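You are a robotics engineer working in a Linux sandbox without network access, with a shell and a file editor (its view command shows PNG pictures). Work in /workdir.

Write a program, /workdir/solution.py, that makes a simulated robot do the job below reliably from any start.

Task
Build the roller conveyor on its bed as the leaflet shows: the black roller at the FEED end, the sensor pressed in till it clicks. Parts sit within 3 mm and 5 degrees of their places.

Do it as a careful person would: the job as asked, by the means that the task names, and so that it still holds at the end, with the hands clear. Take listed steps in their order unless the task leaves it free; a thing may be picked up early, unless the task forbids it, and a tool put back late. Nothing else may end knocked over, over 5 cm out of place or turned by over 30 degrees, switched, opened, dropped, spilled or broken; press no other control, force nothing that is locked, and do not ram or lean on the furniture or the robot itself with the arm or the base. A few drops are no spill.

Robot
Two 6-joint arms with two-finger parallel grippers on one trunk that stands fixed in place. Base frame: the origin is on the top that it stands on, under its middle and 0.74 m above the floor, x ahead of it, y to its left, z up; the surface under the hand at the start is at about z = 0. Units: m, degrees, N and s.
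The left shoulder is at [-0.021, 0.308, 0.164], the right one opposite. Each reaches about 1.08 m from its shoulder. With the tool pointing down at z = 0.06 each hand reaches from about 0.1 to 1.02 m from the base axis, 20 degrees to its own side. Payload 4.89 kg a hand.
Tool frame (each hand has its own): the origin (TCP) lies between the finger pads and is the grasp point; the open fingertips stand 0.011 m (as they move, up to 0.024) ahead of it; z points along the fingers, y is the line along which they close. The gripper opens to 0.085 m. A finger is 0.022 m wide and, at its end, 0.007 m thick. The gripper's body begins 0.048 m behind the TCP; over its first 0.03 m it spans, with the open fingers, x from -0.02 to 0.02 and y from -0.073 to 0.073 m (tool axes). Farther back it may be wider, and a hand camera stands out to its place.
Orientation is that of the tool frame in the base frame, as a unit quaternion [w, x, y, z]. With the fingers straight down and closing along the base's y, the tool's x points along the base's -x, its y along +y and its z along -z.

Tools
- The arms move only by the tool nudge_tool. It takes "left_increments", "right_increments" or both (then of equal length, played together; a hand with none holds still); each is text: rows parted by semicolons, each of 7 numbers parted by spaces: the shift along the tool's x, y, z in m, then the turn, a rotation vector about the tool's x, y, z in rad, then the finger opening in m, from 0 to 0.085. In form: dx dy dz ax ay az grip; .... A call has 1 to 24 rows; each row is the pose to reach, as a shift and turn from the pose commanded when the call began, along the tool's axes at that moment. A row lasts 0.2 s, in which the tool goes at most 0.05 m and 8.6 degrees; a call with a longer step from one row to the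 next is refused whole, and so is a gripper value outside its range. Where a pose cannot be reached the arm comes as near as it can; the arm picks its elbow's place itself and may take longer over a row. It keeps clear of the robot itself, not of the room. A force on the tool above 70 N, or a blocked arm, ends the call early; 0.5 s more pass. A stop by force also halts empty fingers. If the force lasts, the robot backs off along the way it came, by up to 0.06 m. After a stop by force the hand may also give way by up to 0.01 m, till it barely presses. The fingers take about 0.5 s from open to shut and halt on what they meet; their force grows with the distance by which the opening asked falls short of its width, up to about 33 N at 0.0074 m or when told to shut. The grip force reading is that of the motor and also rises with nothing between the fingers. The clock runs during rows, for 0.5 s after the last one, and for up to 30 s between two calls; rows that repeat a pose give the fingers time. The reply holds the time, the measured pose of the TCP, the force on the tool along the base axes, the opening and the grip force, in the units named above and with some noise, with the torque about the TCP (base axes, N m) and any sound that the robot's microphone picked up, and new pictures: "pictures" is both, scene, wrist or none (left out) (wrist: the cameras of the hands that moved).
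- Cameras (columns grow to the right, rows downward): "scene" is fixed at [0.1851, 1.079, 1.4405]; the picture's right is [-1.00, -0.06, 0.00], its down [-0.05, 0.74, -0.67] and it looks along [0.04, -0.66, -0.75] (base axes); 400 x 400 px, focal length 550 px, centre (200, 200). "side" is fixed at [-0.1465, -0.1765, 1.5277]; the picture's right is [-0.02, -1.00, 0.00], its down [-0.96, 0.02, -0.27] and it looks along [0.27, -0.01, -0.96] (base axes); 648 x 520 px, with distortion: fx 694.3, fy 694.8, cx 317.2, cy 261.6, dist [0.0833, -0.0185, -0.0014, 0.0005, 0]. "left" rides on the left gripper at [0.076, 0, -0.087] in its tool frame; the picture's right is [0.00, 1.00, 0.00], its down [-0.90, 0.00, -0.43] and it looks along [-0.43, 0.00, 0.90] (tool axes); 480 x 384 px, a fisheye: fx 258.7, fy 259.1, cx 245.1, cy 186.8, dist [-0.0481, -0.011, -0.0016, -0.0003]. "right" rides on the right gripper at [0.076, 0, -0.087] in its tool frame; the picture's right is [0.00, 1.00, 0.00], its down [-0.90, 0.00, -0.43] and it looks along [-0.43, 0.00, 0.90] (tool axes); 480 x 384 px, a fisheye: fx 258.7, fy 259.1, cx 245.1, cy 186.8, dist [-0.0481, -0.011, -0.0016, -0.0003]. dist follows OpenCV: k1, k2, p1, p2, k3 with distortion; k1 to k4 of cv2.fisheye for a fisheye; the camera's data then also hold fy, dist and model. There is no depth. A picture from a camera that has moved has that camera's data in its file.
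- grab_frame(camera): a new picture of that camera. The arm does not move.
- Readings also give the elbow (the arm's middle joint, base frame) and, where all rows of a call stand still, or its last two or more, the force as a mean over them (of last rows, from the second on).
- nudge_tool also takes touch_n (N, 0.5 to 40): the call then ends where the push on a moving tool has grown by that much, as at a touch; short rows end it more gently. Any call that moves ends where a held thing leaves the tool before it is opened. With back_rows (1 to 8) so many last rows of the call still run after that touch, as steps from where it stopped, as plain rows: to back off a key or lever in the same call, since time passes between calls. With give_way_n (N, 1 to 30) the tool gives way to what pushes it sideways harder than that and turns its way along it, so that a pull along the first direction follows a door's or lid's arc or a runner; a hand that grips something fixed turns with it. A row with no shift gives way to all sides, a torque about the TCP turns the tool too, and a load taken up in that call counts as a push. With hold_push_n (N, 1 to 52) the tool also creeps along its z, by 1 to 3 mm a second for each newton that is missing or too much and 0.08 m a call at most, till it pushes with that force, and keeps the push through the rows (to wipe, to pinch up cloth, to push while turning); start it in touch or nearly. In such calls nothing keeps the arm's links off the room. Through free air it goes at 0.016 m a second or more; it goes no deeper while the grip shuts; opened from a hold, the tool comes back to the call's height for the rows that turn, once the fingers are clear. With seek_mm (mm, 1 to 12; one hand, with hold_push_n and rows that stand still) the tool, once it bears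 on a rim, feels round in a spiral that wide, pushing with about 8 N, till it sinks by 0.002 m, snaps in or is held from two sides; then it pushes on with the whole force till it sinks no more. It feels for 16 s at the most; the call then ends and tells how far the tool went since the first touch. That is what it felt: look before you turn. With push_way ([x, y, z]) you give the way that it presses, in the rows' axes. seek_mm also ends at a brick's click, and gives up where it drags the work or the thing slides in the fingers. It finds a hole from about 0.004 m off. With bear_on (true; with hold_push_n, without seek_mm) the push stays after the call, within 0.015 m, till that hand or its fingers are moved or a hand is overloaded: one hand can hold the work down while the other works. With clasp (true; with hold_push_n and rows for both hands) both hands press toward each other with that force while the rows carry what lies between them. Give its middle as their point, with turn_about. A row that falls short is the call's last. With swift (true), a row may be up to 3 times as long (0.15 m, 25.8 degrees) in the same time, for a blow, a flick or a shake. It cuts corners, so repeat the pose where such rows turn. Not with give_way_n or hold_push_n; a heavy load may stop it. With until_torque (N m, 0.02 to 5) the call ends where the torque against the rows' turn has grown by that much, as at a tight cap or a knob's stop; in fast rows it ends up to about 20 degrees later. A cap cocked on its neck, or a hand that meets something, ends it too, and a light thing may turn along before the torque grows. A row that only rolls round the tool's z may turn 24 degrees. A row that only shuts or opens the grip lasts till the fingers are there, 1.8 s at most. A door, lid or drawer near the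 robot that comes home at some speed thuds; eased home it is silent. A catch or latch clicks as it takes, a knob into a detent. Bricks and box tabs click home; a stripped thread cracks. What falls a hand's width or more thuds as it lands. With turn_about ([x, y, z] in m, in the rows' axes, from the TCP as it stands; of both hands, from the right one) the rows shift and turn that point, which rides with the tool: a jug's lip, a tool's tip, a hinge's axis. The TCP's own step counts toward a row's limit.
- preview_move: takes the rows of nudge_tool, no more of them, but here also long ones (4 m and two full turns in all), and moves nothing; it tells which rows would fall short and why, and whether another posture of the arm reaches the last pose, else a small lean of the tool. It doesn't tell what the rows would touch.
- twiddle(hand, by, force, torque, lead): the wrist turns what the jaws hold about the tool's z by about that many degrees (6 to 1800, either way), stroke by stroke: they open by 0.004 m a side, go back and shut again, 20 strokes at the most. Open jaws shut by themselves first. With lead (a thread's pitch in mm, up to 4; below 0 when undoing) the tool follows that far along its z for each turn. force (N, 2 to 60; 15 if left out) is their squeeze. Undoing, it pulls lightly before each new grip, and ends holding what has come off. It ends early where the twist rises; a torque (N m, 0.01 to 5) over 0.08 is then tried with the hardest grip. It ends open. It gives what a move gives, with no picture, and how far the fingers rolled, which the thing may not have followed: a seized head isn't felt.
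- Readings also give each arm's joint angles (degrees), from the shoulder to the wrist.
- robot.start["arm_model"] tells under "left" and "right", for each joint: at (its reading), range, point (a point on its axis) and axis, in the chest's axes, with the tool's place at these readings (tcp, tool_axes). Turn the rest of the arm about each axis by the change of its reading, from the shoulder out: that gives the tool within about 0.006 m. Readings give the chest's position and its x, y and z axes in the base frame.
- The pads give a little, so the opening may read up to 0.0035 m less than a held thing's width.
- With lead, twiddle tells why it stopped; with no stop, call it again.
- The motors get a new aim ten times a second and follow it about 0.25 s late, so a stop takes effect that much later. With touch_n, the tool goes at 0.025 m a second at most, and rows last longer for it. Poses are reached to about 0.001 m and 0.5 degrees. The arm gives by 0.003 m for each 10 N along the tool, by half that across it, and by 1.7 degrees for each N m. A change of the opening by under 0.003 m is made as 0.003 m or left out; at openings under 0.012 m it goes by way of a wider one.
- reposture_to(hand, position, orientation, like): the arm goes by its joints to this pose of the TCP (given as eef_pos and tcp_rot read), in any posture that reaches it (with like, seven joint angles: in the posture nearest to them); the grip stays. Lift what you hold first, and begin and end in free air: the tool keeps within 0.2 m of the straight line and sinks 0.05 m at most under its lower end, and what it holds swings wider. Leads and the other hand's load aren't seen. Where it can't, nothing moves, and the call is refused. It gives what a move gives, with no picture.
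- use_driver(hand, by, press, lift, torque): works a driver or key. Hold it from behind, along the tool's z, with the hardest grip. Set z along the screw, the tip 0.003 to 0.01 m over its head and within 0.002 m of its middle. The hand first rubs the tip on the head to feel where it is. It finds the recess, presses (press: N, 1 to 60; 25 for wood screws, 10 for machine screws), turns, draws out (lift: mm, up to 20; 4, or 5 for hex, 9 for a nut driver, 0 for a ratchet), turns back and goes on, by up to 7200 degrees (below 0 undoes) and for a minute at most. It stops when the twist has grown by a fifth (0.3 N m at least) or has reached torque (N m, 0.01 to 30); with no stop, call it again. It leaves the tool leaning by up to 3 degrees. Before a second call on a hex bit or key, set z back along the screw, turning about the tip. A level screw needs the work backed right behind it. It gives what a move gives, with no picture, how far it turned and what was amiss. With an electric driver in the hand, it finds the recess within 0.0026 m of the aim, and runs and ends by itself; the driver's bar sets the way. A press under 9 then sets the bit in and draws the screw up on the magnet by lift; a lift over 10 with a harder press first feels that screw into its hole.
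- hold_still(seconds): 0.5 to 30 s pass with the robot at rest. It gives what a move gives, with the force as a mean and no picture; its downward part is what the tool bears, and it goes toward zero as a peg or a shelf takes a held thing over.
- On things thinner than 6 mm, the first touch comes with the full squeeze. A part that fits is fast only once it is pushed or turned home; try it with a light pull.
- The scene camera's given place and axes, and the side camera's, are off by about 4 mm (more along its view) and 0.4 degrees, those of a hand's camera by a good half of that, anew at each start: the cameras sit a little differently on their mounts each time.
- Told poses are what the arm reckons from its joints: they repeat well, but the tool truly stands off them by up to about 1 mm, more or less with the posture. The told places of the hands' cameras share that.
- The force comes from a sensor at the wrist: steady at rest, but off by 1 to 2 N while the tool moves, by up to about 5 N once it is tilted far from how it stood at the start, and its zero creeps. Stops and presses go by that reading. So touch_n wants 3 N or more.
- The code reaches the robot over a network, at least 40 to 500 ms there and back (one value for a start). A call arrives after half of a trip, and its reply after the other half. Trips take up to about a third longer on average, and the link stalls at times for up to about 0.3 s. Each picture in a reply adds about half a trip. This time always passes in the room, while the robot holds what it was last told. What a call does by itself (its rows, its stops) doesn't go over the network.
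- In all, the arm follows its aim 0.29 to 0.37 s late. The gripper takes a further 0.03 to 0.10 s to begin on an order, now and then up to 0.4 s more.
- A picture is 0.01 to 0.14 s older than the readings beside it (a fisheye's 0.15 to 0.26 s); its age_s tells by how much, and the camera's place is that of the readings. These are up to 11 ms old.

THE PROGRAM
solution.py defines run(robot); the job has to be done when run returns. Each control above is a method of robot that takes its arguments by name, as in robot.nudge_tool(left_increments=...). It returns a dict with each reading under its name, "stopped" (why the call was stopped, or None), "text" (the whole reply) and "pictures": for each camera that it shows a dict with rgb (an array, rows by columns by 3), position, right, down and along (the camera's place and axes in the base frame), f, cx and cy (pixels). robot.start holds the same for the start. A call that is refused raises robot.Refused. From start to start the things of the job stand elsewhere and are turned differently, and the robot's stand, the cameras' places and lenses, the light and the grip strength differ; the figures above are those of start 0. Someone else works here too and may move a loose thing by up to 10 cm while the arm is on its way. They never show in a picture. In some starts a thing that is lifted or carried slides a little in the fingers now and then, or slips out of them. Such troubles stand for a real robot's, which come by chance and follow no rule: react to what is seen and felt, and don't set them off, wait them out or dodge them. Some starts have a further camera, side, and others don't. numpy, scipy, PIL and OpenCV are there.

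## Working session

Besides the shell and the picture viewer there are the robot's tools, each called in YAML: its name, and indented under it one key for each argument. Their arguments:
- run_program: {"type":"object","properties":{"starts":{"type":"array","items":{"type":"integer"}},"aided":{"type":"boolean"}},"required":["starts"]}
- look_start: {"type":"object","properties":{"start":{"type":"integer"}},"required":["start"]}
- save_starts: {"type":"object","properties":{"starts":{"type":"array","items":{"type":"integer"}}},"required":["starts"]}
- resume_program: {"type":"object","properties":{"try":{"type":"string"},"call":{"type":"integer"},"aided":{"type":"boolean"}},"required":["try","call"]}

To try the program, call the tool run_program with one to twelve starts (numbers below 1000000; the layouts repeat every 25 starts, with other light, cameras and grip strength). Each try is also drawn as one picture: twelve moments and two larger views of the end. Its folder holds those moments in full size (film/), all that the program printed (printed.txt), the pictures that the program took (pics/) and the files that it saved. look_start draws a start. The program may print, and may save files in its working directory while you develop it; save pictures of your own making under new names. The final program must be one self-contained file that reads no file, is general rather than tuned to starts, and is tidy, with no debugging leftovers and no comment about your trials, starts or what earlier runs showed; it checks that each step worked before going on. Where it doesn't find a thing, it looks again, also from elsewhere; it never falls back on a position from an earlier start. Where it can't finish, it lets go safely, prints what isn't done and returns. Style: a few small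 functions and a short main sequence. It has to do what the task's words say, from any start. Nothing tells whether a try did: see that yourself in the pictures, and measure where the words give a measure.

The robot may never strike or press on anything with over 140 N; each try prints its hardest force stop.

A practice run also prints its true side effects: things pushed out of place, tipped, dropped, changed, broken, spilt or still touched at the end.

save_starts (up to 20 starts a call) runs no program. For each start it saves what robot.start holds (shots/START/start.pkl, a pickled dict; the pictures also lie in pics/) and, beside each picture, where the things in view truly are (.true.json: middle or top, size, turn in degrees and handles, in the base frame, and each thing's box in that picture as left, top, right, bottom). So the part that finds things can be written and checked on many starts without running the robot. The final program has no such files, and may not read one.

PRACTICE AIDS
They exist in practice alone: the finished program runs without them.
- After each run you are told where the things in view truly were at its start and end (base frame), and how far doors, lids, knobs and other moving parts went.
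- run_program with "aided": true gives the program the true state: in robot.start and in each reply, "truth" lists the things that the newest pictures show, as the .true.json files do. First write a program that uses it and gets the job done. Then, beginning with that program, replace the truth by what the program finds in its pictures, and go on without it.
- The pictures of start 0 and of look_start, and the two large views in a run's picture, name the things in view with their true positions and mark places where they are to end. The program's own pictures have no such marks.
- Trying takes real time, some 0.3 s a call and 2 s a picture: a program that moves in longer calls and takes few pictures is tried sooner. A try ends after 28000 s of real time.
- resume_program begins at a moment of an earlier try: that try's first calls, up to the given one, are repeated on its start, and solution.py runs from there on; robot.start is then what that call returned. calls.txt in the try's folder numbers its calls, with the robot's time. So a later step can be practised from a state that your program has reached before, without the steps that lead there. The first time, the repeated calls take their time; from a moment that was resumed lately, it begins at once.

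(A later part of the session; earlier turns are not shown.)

View /workdir/dev/v.png

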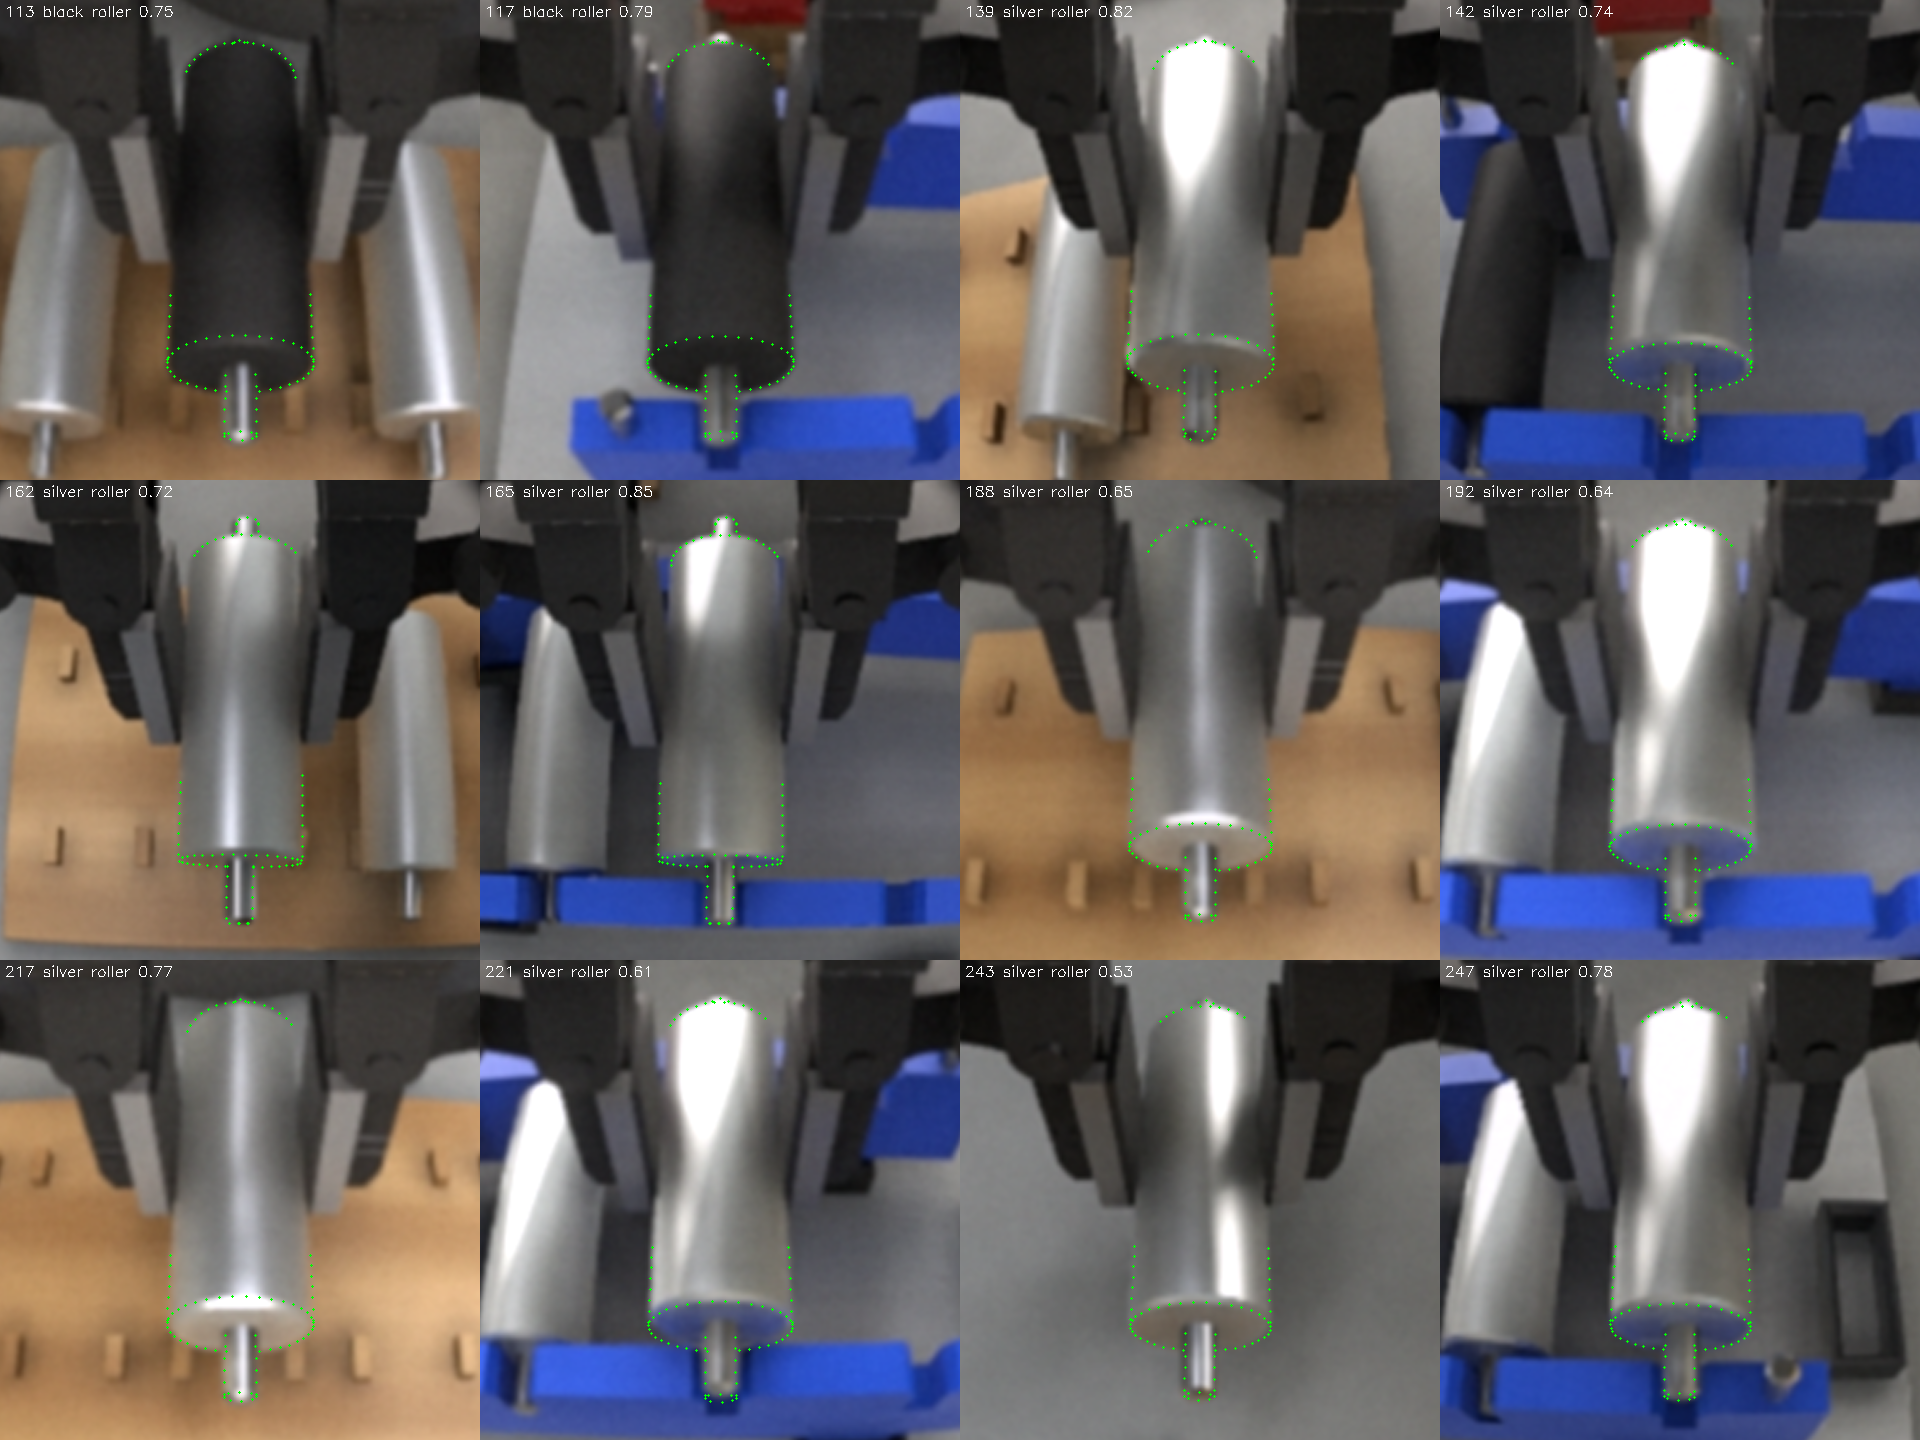

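```bash
cd /workdir; ls -la . src dev runs | head -120; wc -l src/*.py; cat solution.py
```

```text
.:
total 40
drwxr-xr-x  8 agent agent 4096 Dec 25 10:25 .
drwxr-xr-x 22 root  root  4096 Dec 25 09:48 ..
drwxr-xr-x  3 agent agent 4096 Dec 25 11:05 dev
drwxr-xr-x  2 agent agent 4096 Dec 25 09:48 pics
drwxr-xr-x 24 agent agent 4096 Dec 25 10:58 runs
drwxr-xr-x 27 agent agent 4096 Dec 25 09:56 shots
-rw-r--r--  1 agent agent  161 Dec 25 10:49 solution.py
drwxr-xr-x  3 agent agent 4096 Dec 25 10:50 src
drwxr-xr-x  3 agent agent 4096 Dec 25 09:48 start0

dev:
total 16408
drwxr-xr-x 3 agent agent    4096 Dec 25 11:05 .
drwxr-xr-x 8 agent agent    4096 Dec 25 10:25 ..
drwxr-xr-x 2 agent agent    4096 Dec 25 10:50 __pycache__
-rw-r--r-- 1 agent agent    1964 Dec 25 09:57 base.py
-rw-r--r-- 1 agent agent     200 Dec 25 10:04 calR13.npy
-rw-r--r-- 1 agent agent    3289 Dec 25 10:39 data.py
-rw-r--r-- 1 agent agent 4488801 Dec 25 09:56 m1.png
-rw-r--r-- 1 agent agent 4682176 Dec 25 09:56 m2.png
-rw-r--r-- 1 agent agent     882 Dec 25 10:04 m2.py
-rw-r--r-- 1 agent agent 3615829 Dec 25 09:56 m3.png
-rw-r--r-- 1 agent agent    1396 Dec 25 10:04 m3.py
-rw-r--r-- 1 agent agent     551 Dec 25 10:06 m4.py
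-rw-r--r-- 1 agent agent    1234 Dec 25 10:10 m5.py
-rw-r--r-- 1 agent agent    1083 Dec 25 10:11 m6.py
-rw-r--r-- 1 agent agent    1046 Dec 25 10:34 m7.py
-rw-r--r-- 1 agent agent     858 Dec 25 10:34 m8.py
-rw-r--r-- 1 agent agent     932 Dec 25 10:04 m_bed.py
-rw-r--r-- 1 agent agent    4959 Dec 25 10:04 meas.py
-rw-r--r-- 1 agent agent    1564 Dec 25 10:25 mock.py
-rw-r--r-- 1 agent agent     879 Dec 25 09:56 mont.py
-rw-r--r-- 1 agent agent     453 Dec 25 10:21 prev.py
-rw-r--r-- 1 agent agent    1022 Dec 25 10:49 rec.py
-rw-r--r-- 1 agent agent    2036 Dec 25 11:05 replay.py
-rw-r--r-- 1 agent agent     213 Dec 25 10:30 show_survey.py
-rw-r--r-- 1 agent agent     512 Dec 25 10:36 t1.py
-rw-r--r-- 1 agent agent    2162 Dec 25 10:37 t2.py
-rw-r--r-- 1 agent agent     849 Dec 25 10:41 t3.py
-rw-r--r-- 1 agent agent     628 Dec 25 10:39 t4.py
-rw-r--r-- 1 agent agent    1042 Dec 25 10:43 t5.py
-rw-r--r-- 1 agent agent    1580 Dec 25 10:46 t6.py
-rw-r--r-- 1 agent agent     544 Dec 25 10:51 t7.py
-rw-r--r-- 1 agent agent     746 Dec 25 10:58 t8.py
-rw-r--r-- 1 agent agent     767 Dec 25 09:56 truth.py
-rw-r--r-- 1 agent agent 2775501 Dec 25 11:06 v.png
-rw-r--r-- 1 agent agent 1101630 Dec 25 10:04 v2.png
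-rw-r--r-- 1 agent agent     745 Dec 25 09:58 view.py

runs:
total 96
drwxr-xr-x 24 agent agent 4096 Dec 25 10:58 .
drwxr-xr-x  8 agent agent 4096 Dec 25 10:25 ..
drwxr-xr-x  4 agent agent 4096 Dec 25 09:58 003_start13
drwxr-xr-x  4 agent agent 4096 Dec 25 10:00 004_start13
drwxr-xr-x  4 agent agent 4096 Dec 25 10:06 005_start13
drwxr-xr-x  4 agent agent 4096 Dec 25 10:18 006_start13
drwxr-xr-x  4 agent agent 4096 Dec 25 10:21 007_start13
drwxr-xr-x  4 agent agent 4096 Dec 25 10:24 008_start0
drwxr-xr-x  4 agent agent 4096 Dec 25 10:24 008_start21
drwxr-xr-x  4 agent agent 4096 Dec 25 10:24 008_start3
drwxr-xr-x  4 agent agent 4096 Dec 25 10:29 009_start0
drwxr-xr-x  4 agent agent 4096 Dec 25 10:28 009_start1
drwxr-xr-x  4 agent agent 4096 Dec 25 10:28 009_start14
drwxr-xr-x  4 agent agent 4096 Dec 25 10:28 009_start15
drwxr-xr-x  4 agent agent 4096 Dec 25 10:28 009_start16
drwxr-xr-x  4 agent agent 4096 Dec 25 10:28 009_start17
drwxr-xr-x  4 agent agent 4096 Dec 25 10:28 009_start21
drwxr-xr-x  4 agent agent 4096 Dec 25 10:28 009_start3
drwxr-xr-x  4 agent agent 4096 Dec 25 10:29 009_start6
drwxr-xr-x  4 agent agent 4096 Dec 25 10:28 009_start8
drwxr-xr-x  4 agent agent 4096 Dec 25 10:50 010_start17
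drwxr-xr-x  4 agent agent 4096 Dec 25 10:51 011_start17
drwxr-xr-x  4 agent agent 4096 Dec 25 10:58 012_start17
drwxr-xr-x  4 agent agent 4096 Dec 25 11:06 013_start17

src:
total 92
drwxr-xr-x 3 agent agent  4096 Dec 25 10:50 .
drwxr-xr-x 8 agent agent  4096 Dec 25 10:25 ..
drwxr-xr-x 2 agent agent  4096 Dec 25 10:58 __pycache__
-rw-r--r-- 1 agent agent  8266 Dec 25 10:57 a_geometry.py
-rw-r--r-- 1 agent agent  9343 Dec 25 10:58 b_parts.py
-rw-r--r-- 1 agent agent  6553 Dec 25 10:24 c_arm.py
-rw-r--r-- 1 agent agent  9228 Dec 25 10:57 d_motion.py
-rw-r--r-- 1 agent agent 12169 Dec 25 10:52 e_vision.py
-rw-r--r-- 1 agent agent  6991 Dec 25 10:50 f_cell.py
-rw-r--r-- 1 agent agent  3411 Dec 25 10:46 g_plan.py
-rw-r--r-- 1 agent agent  9015 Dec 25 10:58 h_job.py
  205 src/a_geometry.py
  180 src/b_parts.py
  133 src/c_arm.py
  196 src/d_motion.py
  243 src/e_vision.py
  134 src/f_cell.py
   73 src/g_plan.py
  198 src/h_job.py
 1362 total
import sys; sys.path[:0]=['/workdir/dev','/workdir/src']
import h_job, rec
def run(robot):
    r=rec.Recorder(robot)
    try: h_job.run(r)
    finally: r.save()
```

```bash
cd /workdir; cat src/a_geometry.py src/c_arm.py
```

```text
"""Builds the roller conveyor on its bed, in the leaflet's order.

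The hand cameras find and measure every part with its 3-D model. Each part is picked, measured
again in the fingers, lowered into its seat under a force guard, released and checked.
Lengths are in metres unless a table says millimetres; poses are 4 x 4 matrices.
"""
import functools
import itertools
from dataclasses import dataclass, field

import cv2
import numpy as np
from scipy.spatial.transform import Rotation

MM = 0.001
UP = np.array([0.0, 0.0, 1.0])


class Setback(Exception):
    """A step did not work out; the part in hand is looked for and tried again."""


def log(*args):  # dev
    print(*[round(float(a), 4) if isinstance(a, (float, np.floating)) else a for a in args], flush=True)  # dev


def show(pose_a, pose_b):  # dev
    return np.round(offset(pose_a, pose_b) * [1000, 1000, 1000, 57.3, 57.3, 57.3], 1).tolist()  # dev


# ---------------------------------------------------------------- geometry

def shift(x=0.0, y=0.0, z=0.0):
    pose = np.eye(4)
    pose[:3, 3] = x, y, z
    return pose


def twist(vector):
    """The pose for a shift and a rotation vector."""
    pose = shift(*vector[:3])
    pose[:3, :3] = Rotation.from_rotvec(vector[3:]).as_matrix()
    return pose


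def turn(axis, degrees):
    return twist(np.radians(degrees) * np.eye(6)["xyz".index(axis) + 3])


def inverse(pose):
    back = np.eye(4)
    back[:3, :3] = pose[:3, :3].T
    back[:3, 3] = -pose[:3, :3].T @ pose[:3, 3]
    return back


def offset(start, goal):
    """Shift and rotation vector from one pose to another, in the first one's axes."""
    step = inverse(start) @ goal
    return np.r_[step[:3, 3], Rotation.from_matrix(step[:3, :3]).as_rotvec()]


def apply(pose, points):
    return np.asarray(points) @ pose[:3, :3].T + pose[:3, 3]


def unit(vectors):
    return vectors / (np.linalg.norm(vectors, axis=-1, keepdims=True) + 1e-12)


def lean(pose):
    """Degrees between a tool's fingers and straight down."""
    return np.degrees(np.arccos(np.clip(-pose[2, 2], -1, 1)))


def pose_error(start, goal):
    """Distance in metres and angle in degrees between two poses."""
    step = offset(start, goal)
    return np.linalg.norm(step[:3]), np.degrees(np.linalg.norm(step[3:]))


class Solids:
    """A set of boxes, each with a pose, half sizes and a rounding radius added all round."""

    def __init__(self, poses=(), halves=(), radii=()):
        self.poses = np.reshape(poses, (-1, 4, 4))
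        self.halves = np.reshape(halves, (-1, 3))
        self.radii = np.reshape(radii, -1)

    def __add__(self, other):
        return Solids(np.concatenate([self.poses, other.poses]),
                      np.concatenate([self.halves, other.halves]),
                      np.concatenate([self.radii, other.radii]))

    def __iter__(self):
        return zip(self.poses, self.halves, self.radii)

    def at(self, pose):
        return Solids(pose @ self.poses, self.halves, self.radii)

    def grown(self, margin):
        return Solids(self.poses, self.halves, self.radii + margin)

    def distance(self, points):
        """Signed distance from each point to the nearest solid."""
        nearest = np.full(np.shape(points)[:-1], 1.0)
        for solid in self:
            nearest = np.minimum(nearest, box_distance(points, *solid))
        return nearest

    def gap(self, clouds, room, enough=0.04):
        """For each cloud of spheres with radii room, its gap to the solids, as far as it is under enough."""
        low, high = clouds.min(1) - room.max() - enough, clouds.max(1) + room.max() + enough
        extent = np.einsum("nij,nj->ni", np.abs(self.poses[:, :3, :3]), self.halves) + self.radii[:, None]
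        middles = self.poses[:, :3, 3]
        close = np.all(((middles + extent)[:, None] > low) & ((middles - extent)[:, None] < high), axis=2)
        gaps = np.full(len(clouds), enough)
        for solid, rows in zip(self, close):
            if rows.any():
                gaps[rows] = np.minimum(gaps[rows], (box_distance(clouds[rows], *solid) - room).min(1))
        return gaps

    def above(self, height):
        """The solids whose middles are higher than that."""
        keep = self.poses[:, 2, 3] > height
        return Solids(self.poses[keep], self.halves[keep], self.radii[keep])

    def hides(self, eye, points):
        """Whether a solid stands between the eye and each point."""
        hidden = np.zeros(len(points), bool)
        rays, middles = unit(points - eye), self.poses[:, :3, 3] - eye
        bounds = np.linalg.norm(self.halves, axis=1) + self.radii * 1.8
        aimed = np.sum(middles ** 2, axis=1)[:, None] - np.maximum(middles @ rays.T, 0) ** 2 < bounds[:, None] ** 2
        for (pose, half, radius), rows in zip(self, aimed):
            if rows.any():
                start, way = (points[rows] - pose[:3, 3]) @ pose[:3, :3], (eye - points[rows]) @ pose[:3, :3] + 1e-12
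                hidden[rows] |= (passes_rod(start, way, half[0], radius - 0.3 * MM) if radius > half[1:].max()
                                 else passes_box(start, way, half + radius - 0.15 * MM))
        return hidden

    def skin(self, spacing):
        """Points on the faces of the boxes, and the rounding radius of each."""
        points, radii = [], []
        for pose, half, radius in self:
            ticks = [np.linspace(-h, h, int(np.ceil(2 * h / spacing)) + 1) for h in half]
            lattice = np.stack(np.meshgrid(*ticks), -1).reshape(-1, 3)
            lattice = lattice[np.any(np.abs(lattice) > half - 1e-9, axis=1)]
            points.append(apply(pose, lattice))
            radii.append(np.full(len(lattice), radius))
        return np.concatenate(points), np.concatenate(radii)

    def shell(self, spacing):
        """Points on the outside of the solids."""
        points = []
        for pose, half, radius in self:
            box = Solids([pose], [half + [radius / 2, radius, radius] if radius > 0 else half + radius], [0])
            local = apply(inverse(pose), box.skin(spacing)[0])
            if radius > 0:
                local[:, 1:] *= radius / np.maximum(np.hypot(*local[:, 1:].T), radius)[:, None]
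            points.append(apply(pose, local))
        return np.concatenate(points)


def box_distance(points, pose, half, radius):
    x, y, z = (np.abs(points @ pose[:3, k] - pose[:3, 3] @ pose[:3, k]) - half[k] for k in range(3))
    outside = np.sqrt(np.maximum(x, 0) ** 2 + np.maximum(y, 0) ** 2 + np.maximum(z, 0) ** 2)
    return outside + np.minimum(np.maximum(np.maximum(x, y), z), 0) - radius


def passes_box(start, way, half):
    """Whether the segments from start along way cut a box round the origin."""
    one, two = ((-half - start) / way).T, ((half - start) / way).T
    return functools.reduce(np.maximum, np.minimum(one, two), 0) < functools.reduce(np.minimum, np.maximum(one, two), 1)


def passes_rod(start, way, half_length, radius):
    """Whether the segments from start along way cut a rod that lies on the x axis."""
    square = np.sum(way[:, 1:] ** 2, axis=1)
    middle = -np.sum(start[:, 1:] * way[:, 1:], axis=1) / square
    miss = np.sum((start[:, 1:] + middle[:, None] * way[:, 1:]) ** 2, axis=1)
    half_chord = np.sqrt(np.maximum(radius ** 2 - miss, 0) / square)
    ends = (np.array([[-1], [1]]) * (half_length + radius / 2) - start[:, 0]) / way[:, 0]
    enter = np.maximum(np.maximum(middle - half_chord, ends.min(0)), 0)
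    return enter < np.minimum(np.minimum(middle + half_chord, ends.max(0)), 1)


def blocks(*spans):
    """Boxes from (x0, x1, y0, y1, z0, z1) in millimetres."""
    spans = np.sort(np.reshape(spans, (-1, 3, 2)) * MM, axis=2)
    return Solids([shift(*middle) for middle in spans.mean(2)],
                  np.diff(spans, axis=2) / 2, np.zeros(len(spans)))


def rod(start, end, radius):
    """A capsule between two points."""
    start, end = np.asarray(start, float), np.asarray(end, float)
    along = unit(end - start)
    across = unit(np.cross(along, np.eye(3)[np.argmin(np.abs(along))]))
    pose = shift(*(start + end) / 2)
    pose[:3, :3] = np.c_[along, across, np.cross(along, across)]
    return Solids([pose], [np.linalg.norm(end - start) / 2, 0, 0], [radius])


def joined(solids):
    return sum(solids, Solids())
from a_geometry import *


# ---------------------------------------------------------------- the arms

UPPER_ARM, FOREARM, SIDE_STEP, WRIST, HAND = 0.425, 0.392, 0.134, 0.1, 0.242
WIDE_OPEN = 0.085
MAST = (rod((-0.005, 0, 0.1), (-0.18, 0, 0.78), 0.03) + rod((0, 0, 0), (0, 0, 0.06), 0.05)
        + blocks((-90, 85, -35, 35, 45, 90), (-260, -50, -110, 110, 780, 960)))
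# A posture is: heading, shoulder, elbow, the tool's pitch and side tilt, and its roll.
POSTURE_RANGE = np.radians([[-160, -90, 14, -100, -72, -166], [160, 105, 158, 100, 72, 166]])
LINK_RADII = np.array([0.06, 0.06, 0.05, 0.055, 0.038, 0.04, 0.04, 0.04])
LINK_BEADS = (3, 4, 14, 4, 14, 5, 5, 6)


def fingertip(opening):
    """How far the fingertips stand ahead of the TCP."""
    swing = 0.0376 - (WIDE_OPEN - opening) / 2
    return np.sqrt(0.05715 ** 2 - swing ** 2) - 0.0325


def finger_solids(opening):
    face, tip = opening / 2 / MM, fingertip(opening) / MM
    return blocks(*[span for s in (-1, 1) for span in (
        (-11, 11, s * face, s * (face + 7), tip - 38, tip),
        (-8, 8, s * (face + 7), s * (face + 13.5), tip - 38, tip - 6))])


def hand_solids(opening):
    """The gripper behind its fingers: linkage, palm, the camera and the box opposite it."""
    face, tip = opening / 2 / MM, fingertip(opening) / MM
    spans = [span for s in (-1, 1) for span in (
        (-19.5, 19.5, s * face, s * (face + 16), -48, tip - 38),
        (-15, 15, s * (face + 16), s * (face + 38), -48, tip - 42),
        (-15, 15, s * 42, s * max(66, face + 34), -92, -34))]
    return blocks(*spans, (-20, 20, -42, 42, -98, -48), (-56, -31, -17, 17, -120, -81),
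                  (37, 98, -15, 15, -126, -98), (62, 98, -15, 15, -98, -81))


@functools.cache
def hand_points(opening):
    """Points on the gripper, and the room that each needs."""
    fingers = finger_solids(opening).skin(0.0075)[0]
    body = hand_solids(opening).skin(0.022)[0]
    return np.r_[fingers, body], np.r_[np.zeros(len(fingers)), np.full(len(body), 0.004)]


class Linkage:
    """Kinematics and outline of one arm, kept to its elbow-up, wrist-out postures."""

    def __init__(self, shoulder):
        self.shoulder = np.array(shoulder)
        self.mirror = np.sign(shoulder[1])
        self.foot = rod(self.shoulder * [1, 1, 0], self.shoulder * [1, 1, 0.2], 0.076)

    def forward(self, postures):
        """Tool poses, and the two ends of each link's capsule."""
        heading, lift, bend, pitch, tilt, roll = np.atleast_2d(postures).T[..., None]
        out = np.cos(heading) * [1, 0, 0] + np.sin(heading) * [0, 1, 0]
        side = self.mirror * np.cross(out, UP)
        upper = np.sin(lift) * out + np.cos(lift) * UP
        fore = np.sin(lift + bend) * out + np.cos(lift + bend) * UP
        ahead = np.cos(pitch) * out - np.sin(pitch) * UP
        z = np.cos(tilt) * self.mirror * np.cross(ahead, side) + np.sin(tilt) * side
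        x = -np.cos(roll) * ahead + np.sin(roll) * np.cross(z, ahead)
        root = self.shoulder + 0 * out
        elbow = root + UPPER_ARM * upper
        wrist = elbow + FOREARM * fore
        knuckle = wrist + SIDE_STEP * side
        hub = knuckle + WRIST * ahead
        tools = np.tile(np.eye(4), (len(z), 1, 1))
        tools[:, :3] = np.stack([x, np.cross(z, x), z, hub + HAND * z], -1)
        links = np.array([
            (root - 0.1 * UP, root + 0.02 * UP),
            (root + 0.038 * side, root + 0.158 * side),
            (root + 0.138 * side, root + 0.138 * side + 0.4 * upper),
            (elbow + 0.027 * side, elbow + 0.147 * side),
            (elbow + 0.007 * side, wrist + 0.007 * side),
            (wrist - 0.013 * side, knuckle - 0.007 * side),
            (knuckle - 0.01 * ahead, hub + 0.01 * ahead),
            (hub - 0.02 * z, hub + 0.12 * z)])
        return tools, links

    def tool(self, posture):
        return self.forward(posture)[0][0]

    def solve(self, tool, strict=True):
        """The posture that puts the tool at a pose; if strict, None where it is out of range."""
        x, z = tool[:3, 0], tool[:3, 2]
        hub = tool[:3, 3] - HAND * z - self.shoulder
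        radius = np.hypot(*hub[:2])
        if strict and radius < SIDE_STEP + 0.015:
            return None
        heading = np.arctan2(hub[1], hub[0]) + self.mirror * np.arcsin(min(SIDE_STEP / radius, 1))
        out = np.array([np.cos(heading), np.sin(heading), 0])
        pitch = np.arctan2(-z @ out, -z[2])
        ahead = np.cos(pitch) * out - np.sin(pitch) * UP
        wrist = hub - WRIST * ahead
        reach, height = wrist @ out, wrist[2]
        cosine = (reach ** 2 + height ** 2 - UPPER_ARM ** 2 - FOREARM ** 2) / (2 * UPPER_ARM * FOREARM)
        bend = np.arccos(np.clip(cosine, -1, 1))
        lift = np.arctan2(reach, height) - np.arctan2(FOREARM * np.sin(bend),
                                                      UPPER_ARM + FOREARM * np.cos(bend))
        tilt = np.arcsin(np.clip(self.mirror * z @ np.cross(out, UP), -1, 1))
        roll = np.arctan2(x @ np.cross(z, ahead), -x @ ahead)
        posture = np.array([heading, lift, bend, pitch, tilt, roll])
        within = np.all((POSTURE_RANGE[0] < posture) & (posture < POSTURE_RANGE[1]))
        return posture if within or not strict else None

    def solids(self, posture, opening):
        tools, links = self.forward(posture)
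        return (joined(rod(*ends[:, 0], radius) for ends, radius in zip(links, LINK_RADII))
                + self.foot + (hand_solids(opening) + finger_solids(opening)).at(tools[0]))

    def self_gap(self, links, beads, hand, room):
        """For each posture, the gap from the wrist and hand to the rest of the arm."""
        first = sum(LINK_BEADS[:5])
        points = np.concatenate([beads[:, first:], hand], axis=1)
        room = np.r_[np.repeat(LINK_RADII, LINK_BEADS)[first:], room]
        gap = (self.foot.distance(points) - room).min(1)
        for index in (0, 1, 2, 4):
            skip = sum(LINK_BEADS[5:7]) if index == 4 else 0
            start, end = links[index][:, :, None]
            way, rest = end - start, points[:, skip:] - start
            share = np.clip(np.sum(rest * way, -1) / np.sum(way * way, -1), 0, 1)
            distance = np.linalg.norm(rest - share[..., None] * way, axis=-1)
            gap = np.minimum(gap, (distance - room[skip:]).min(1) - LINK_RADII[index])
        return gap


def link_beads(links):
    """Sphere centres strung along the links, for each posture."""
    return np.concatenate([np.linspace(*ends, count, axis=1) for ends, count in zip(links, LINK_BEADS)], axis=1)
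```

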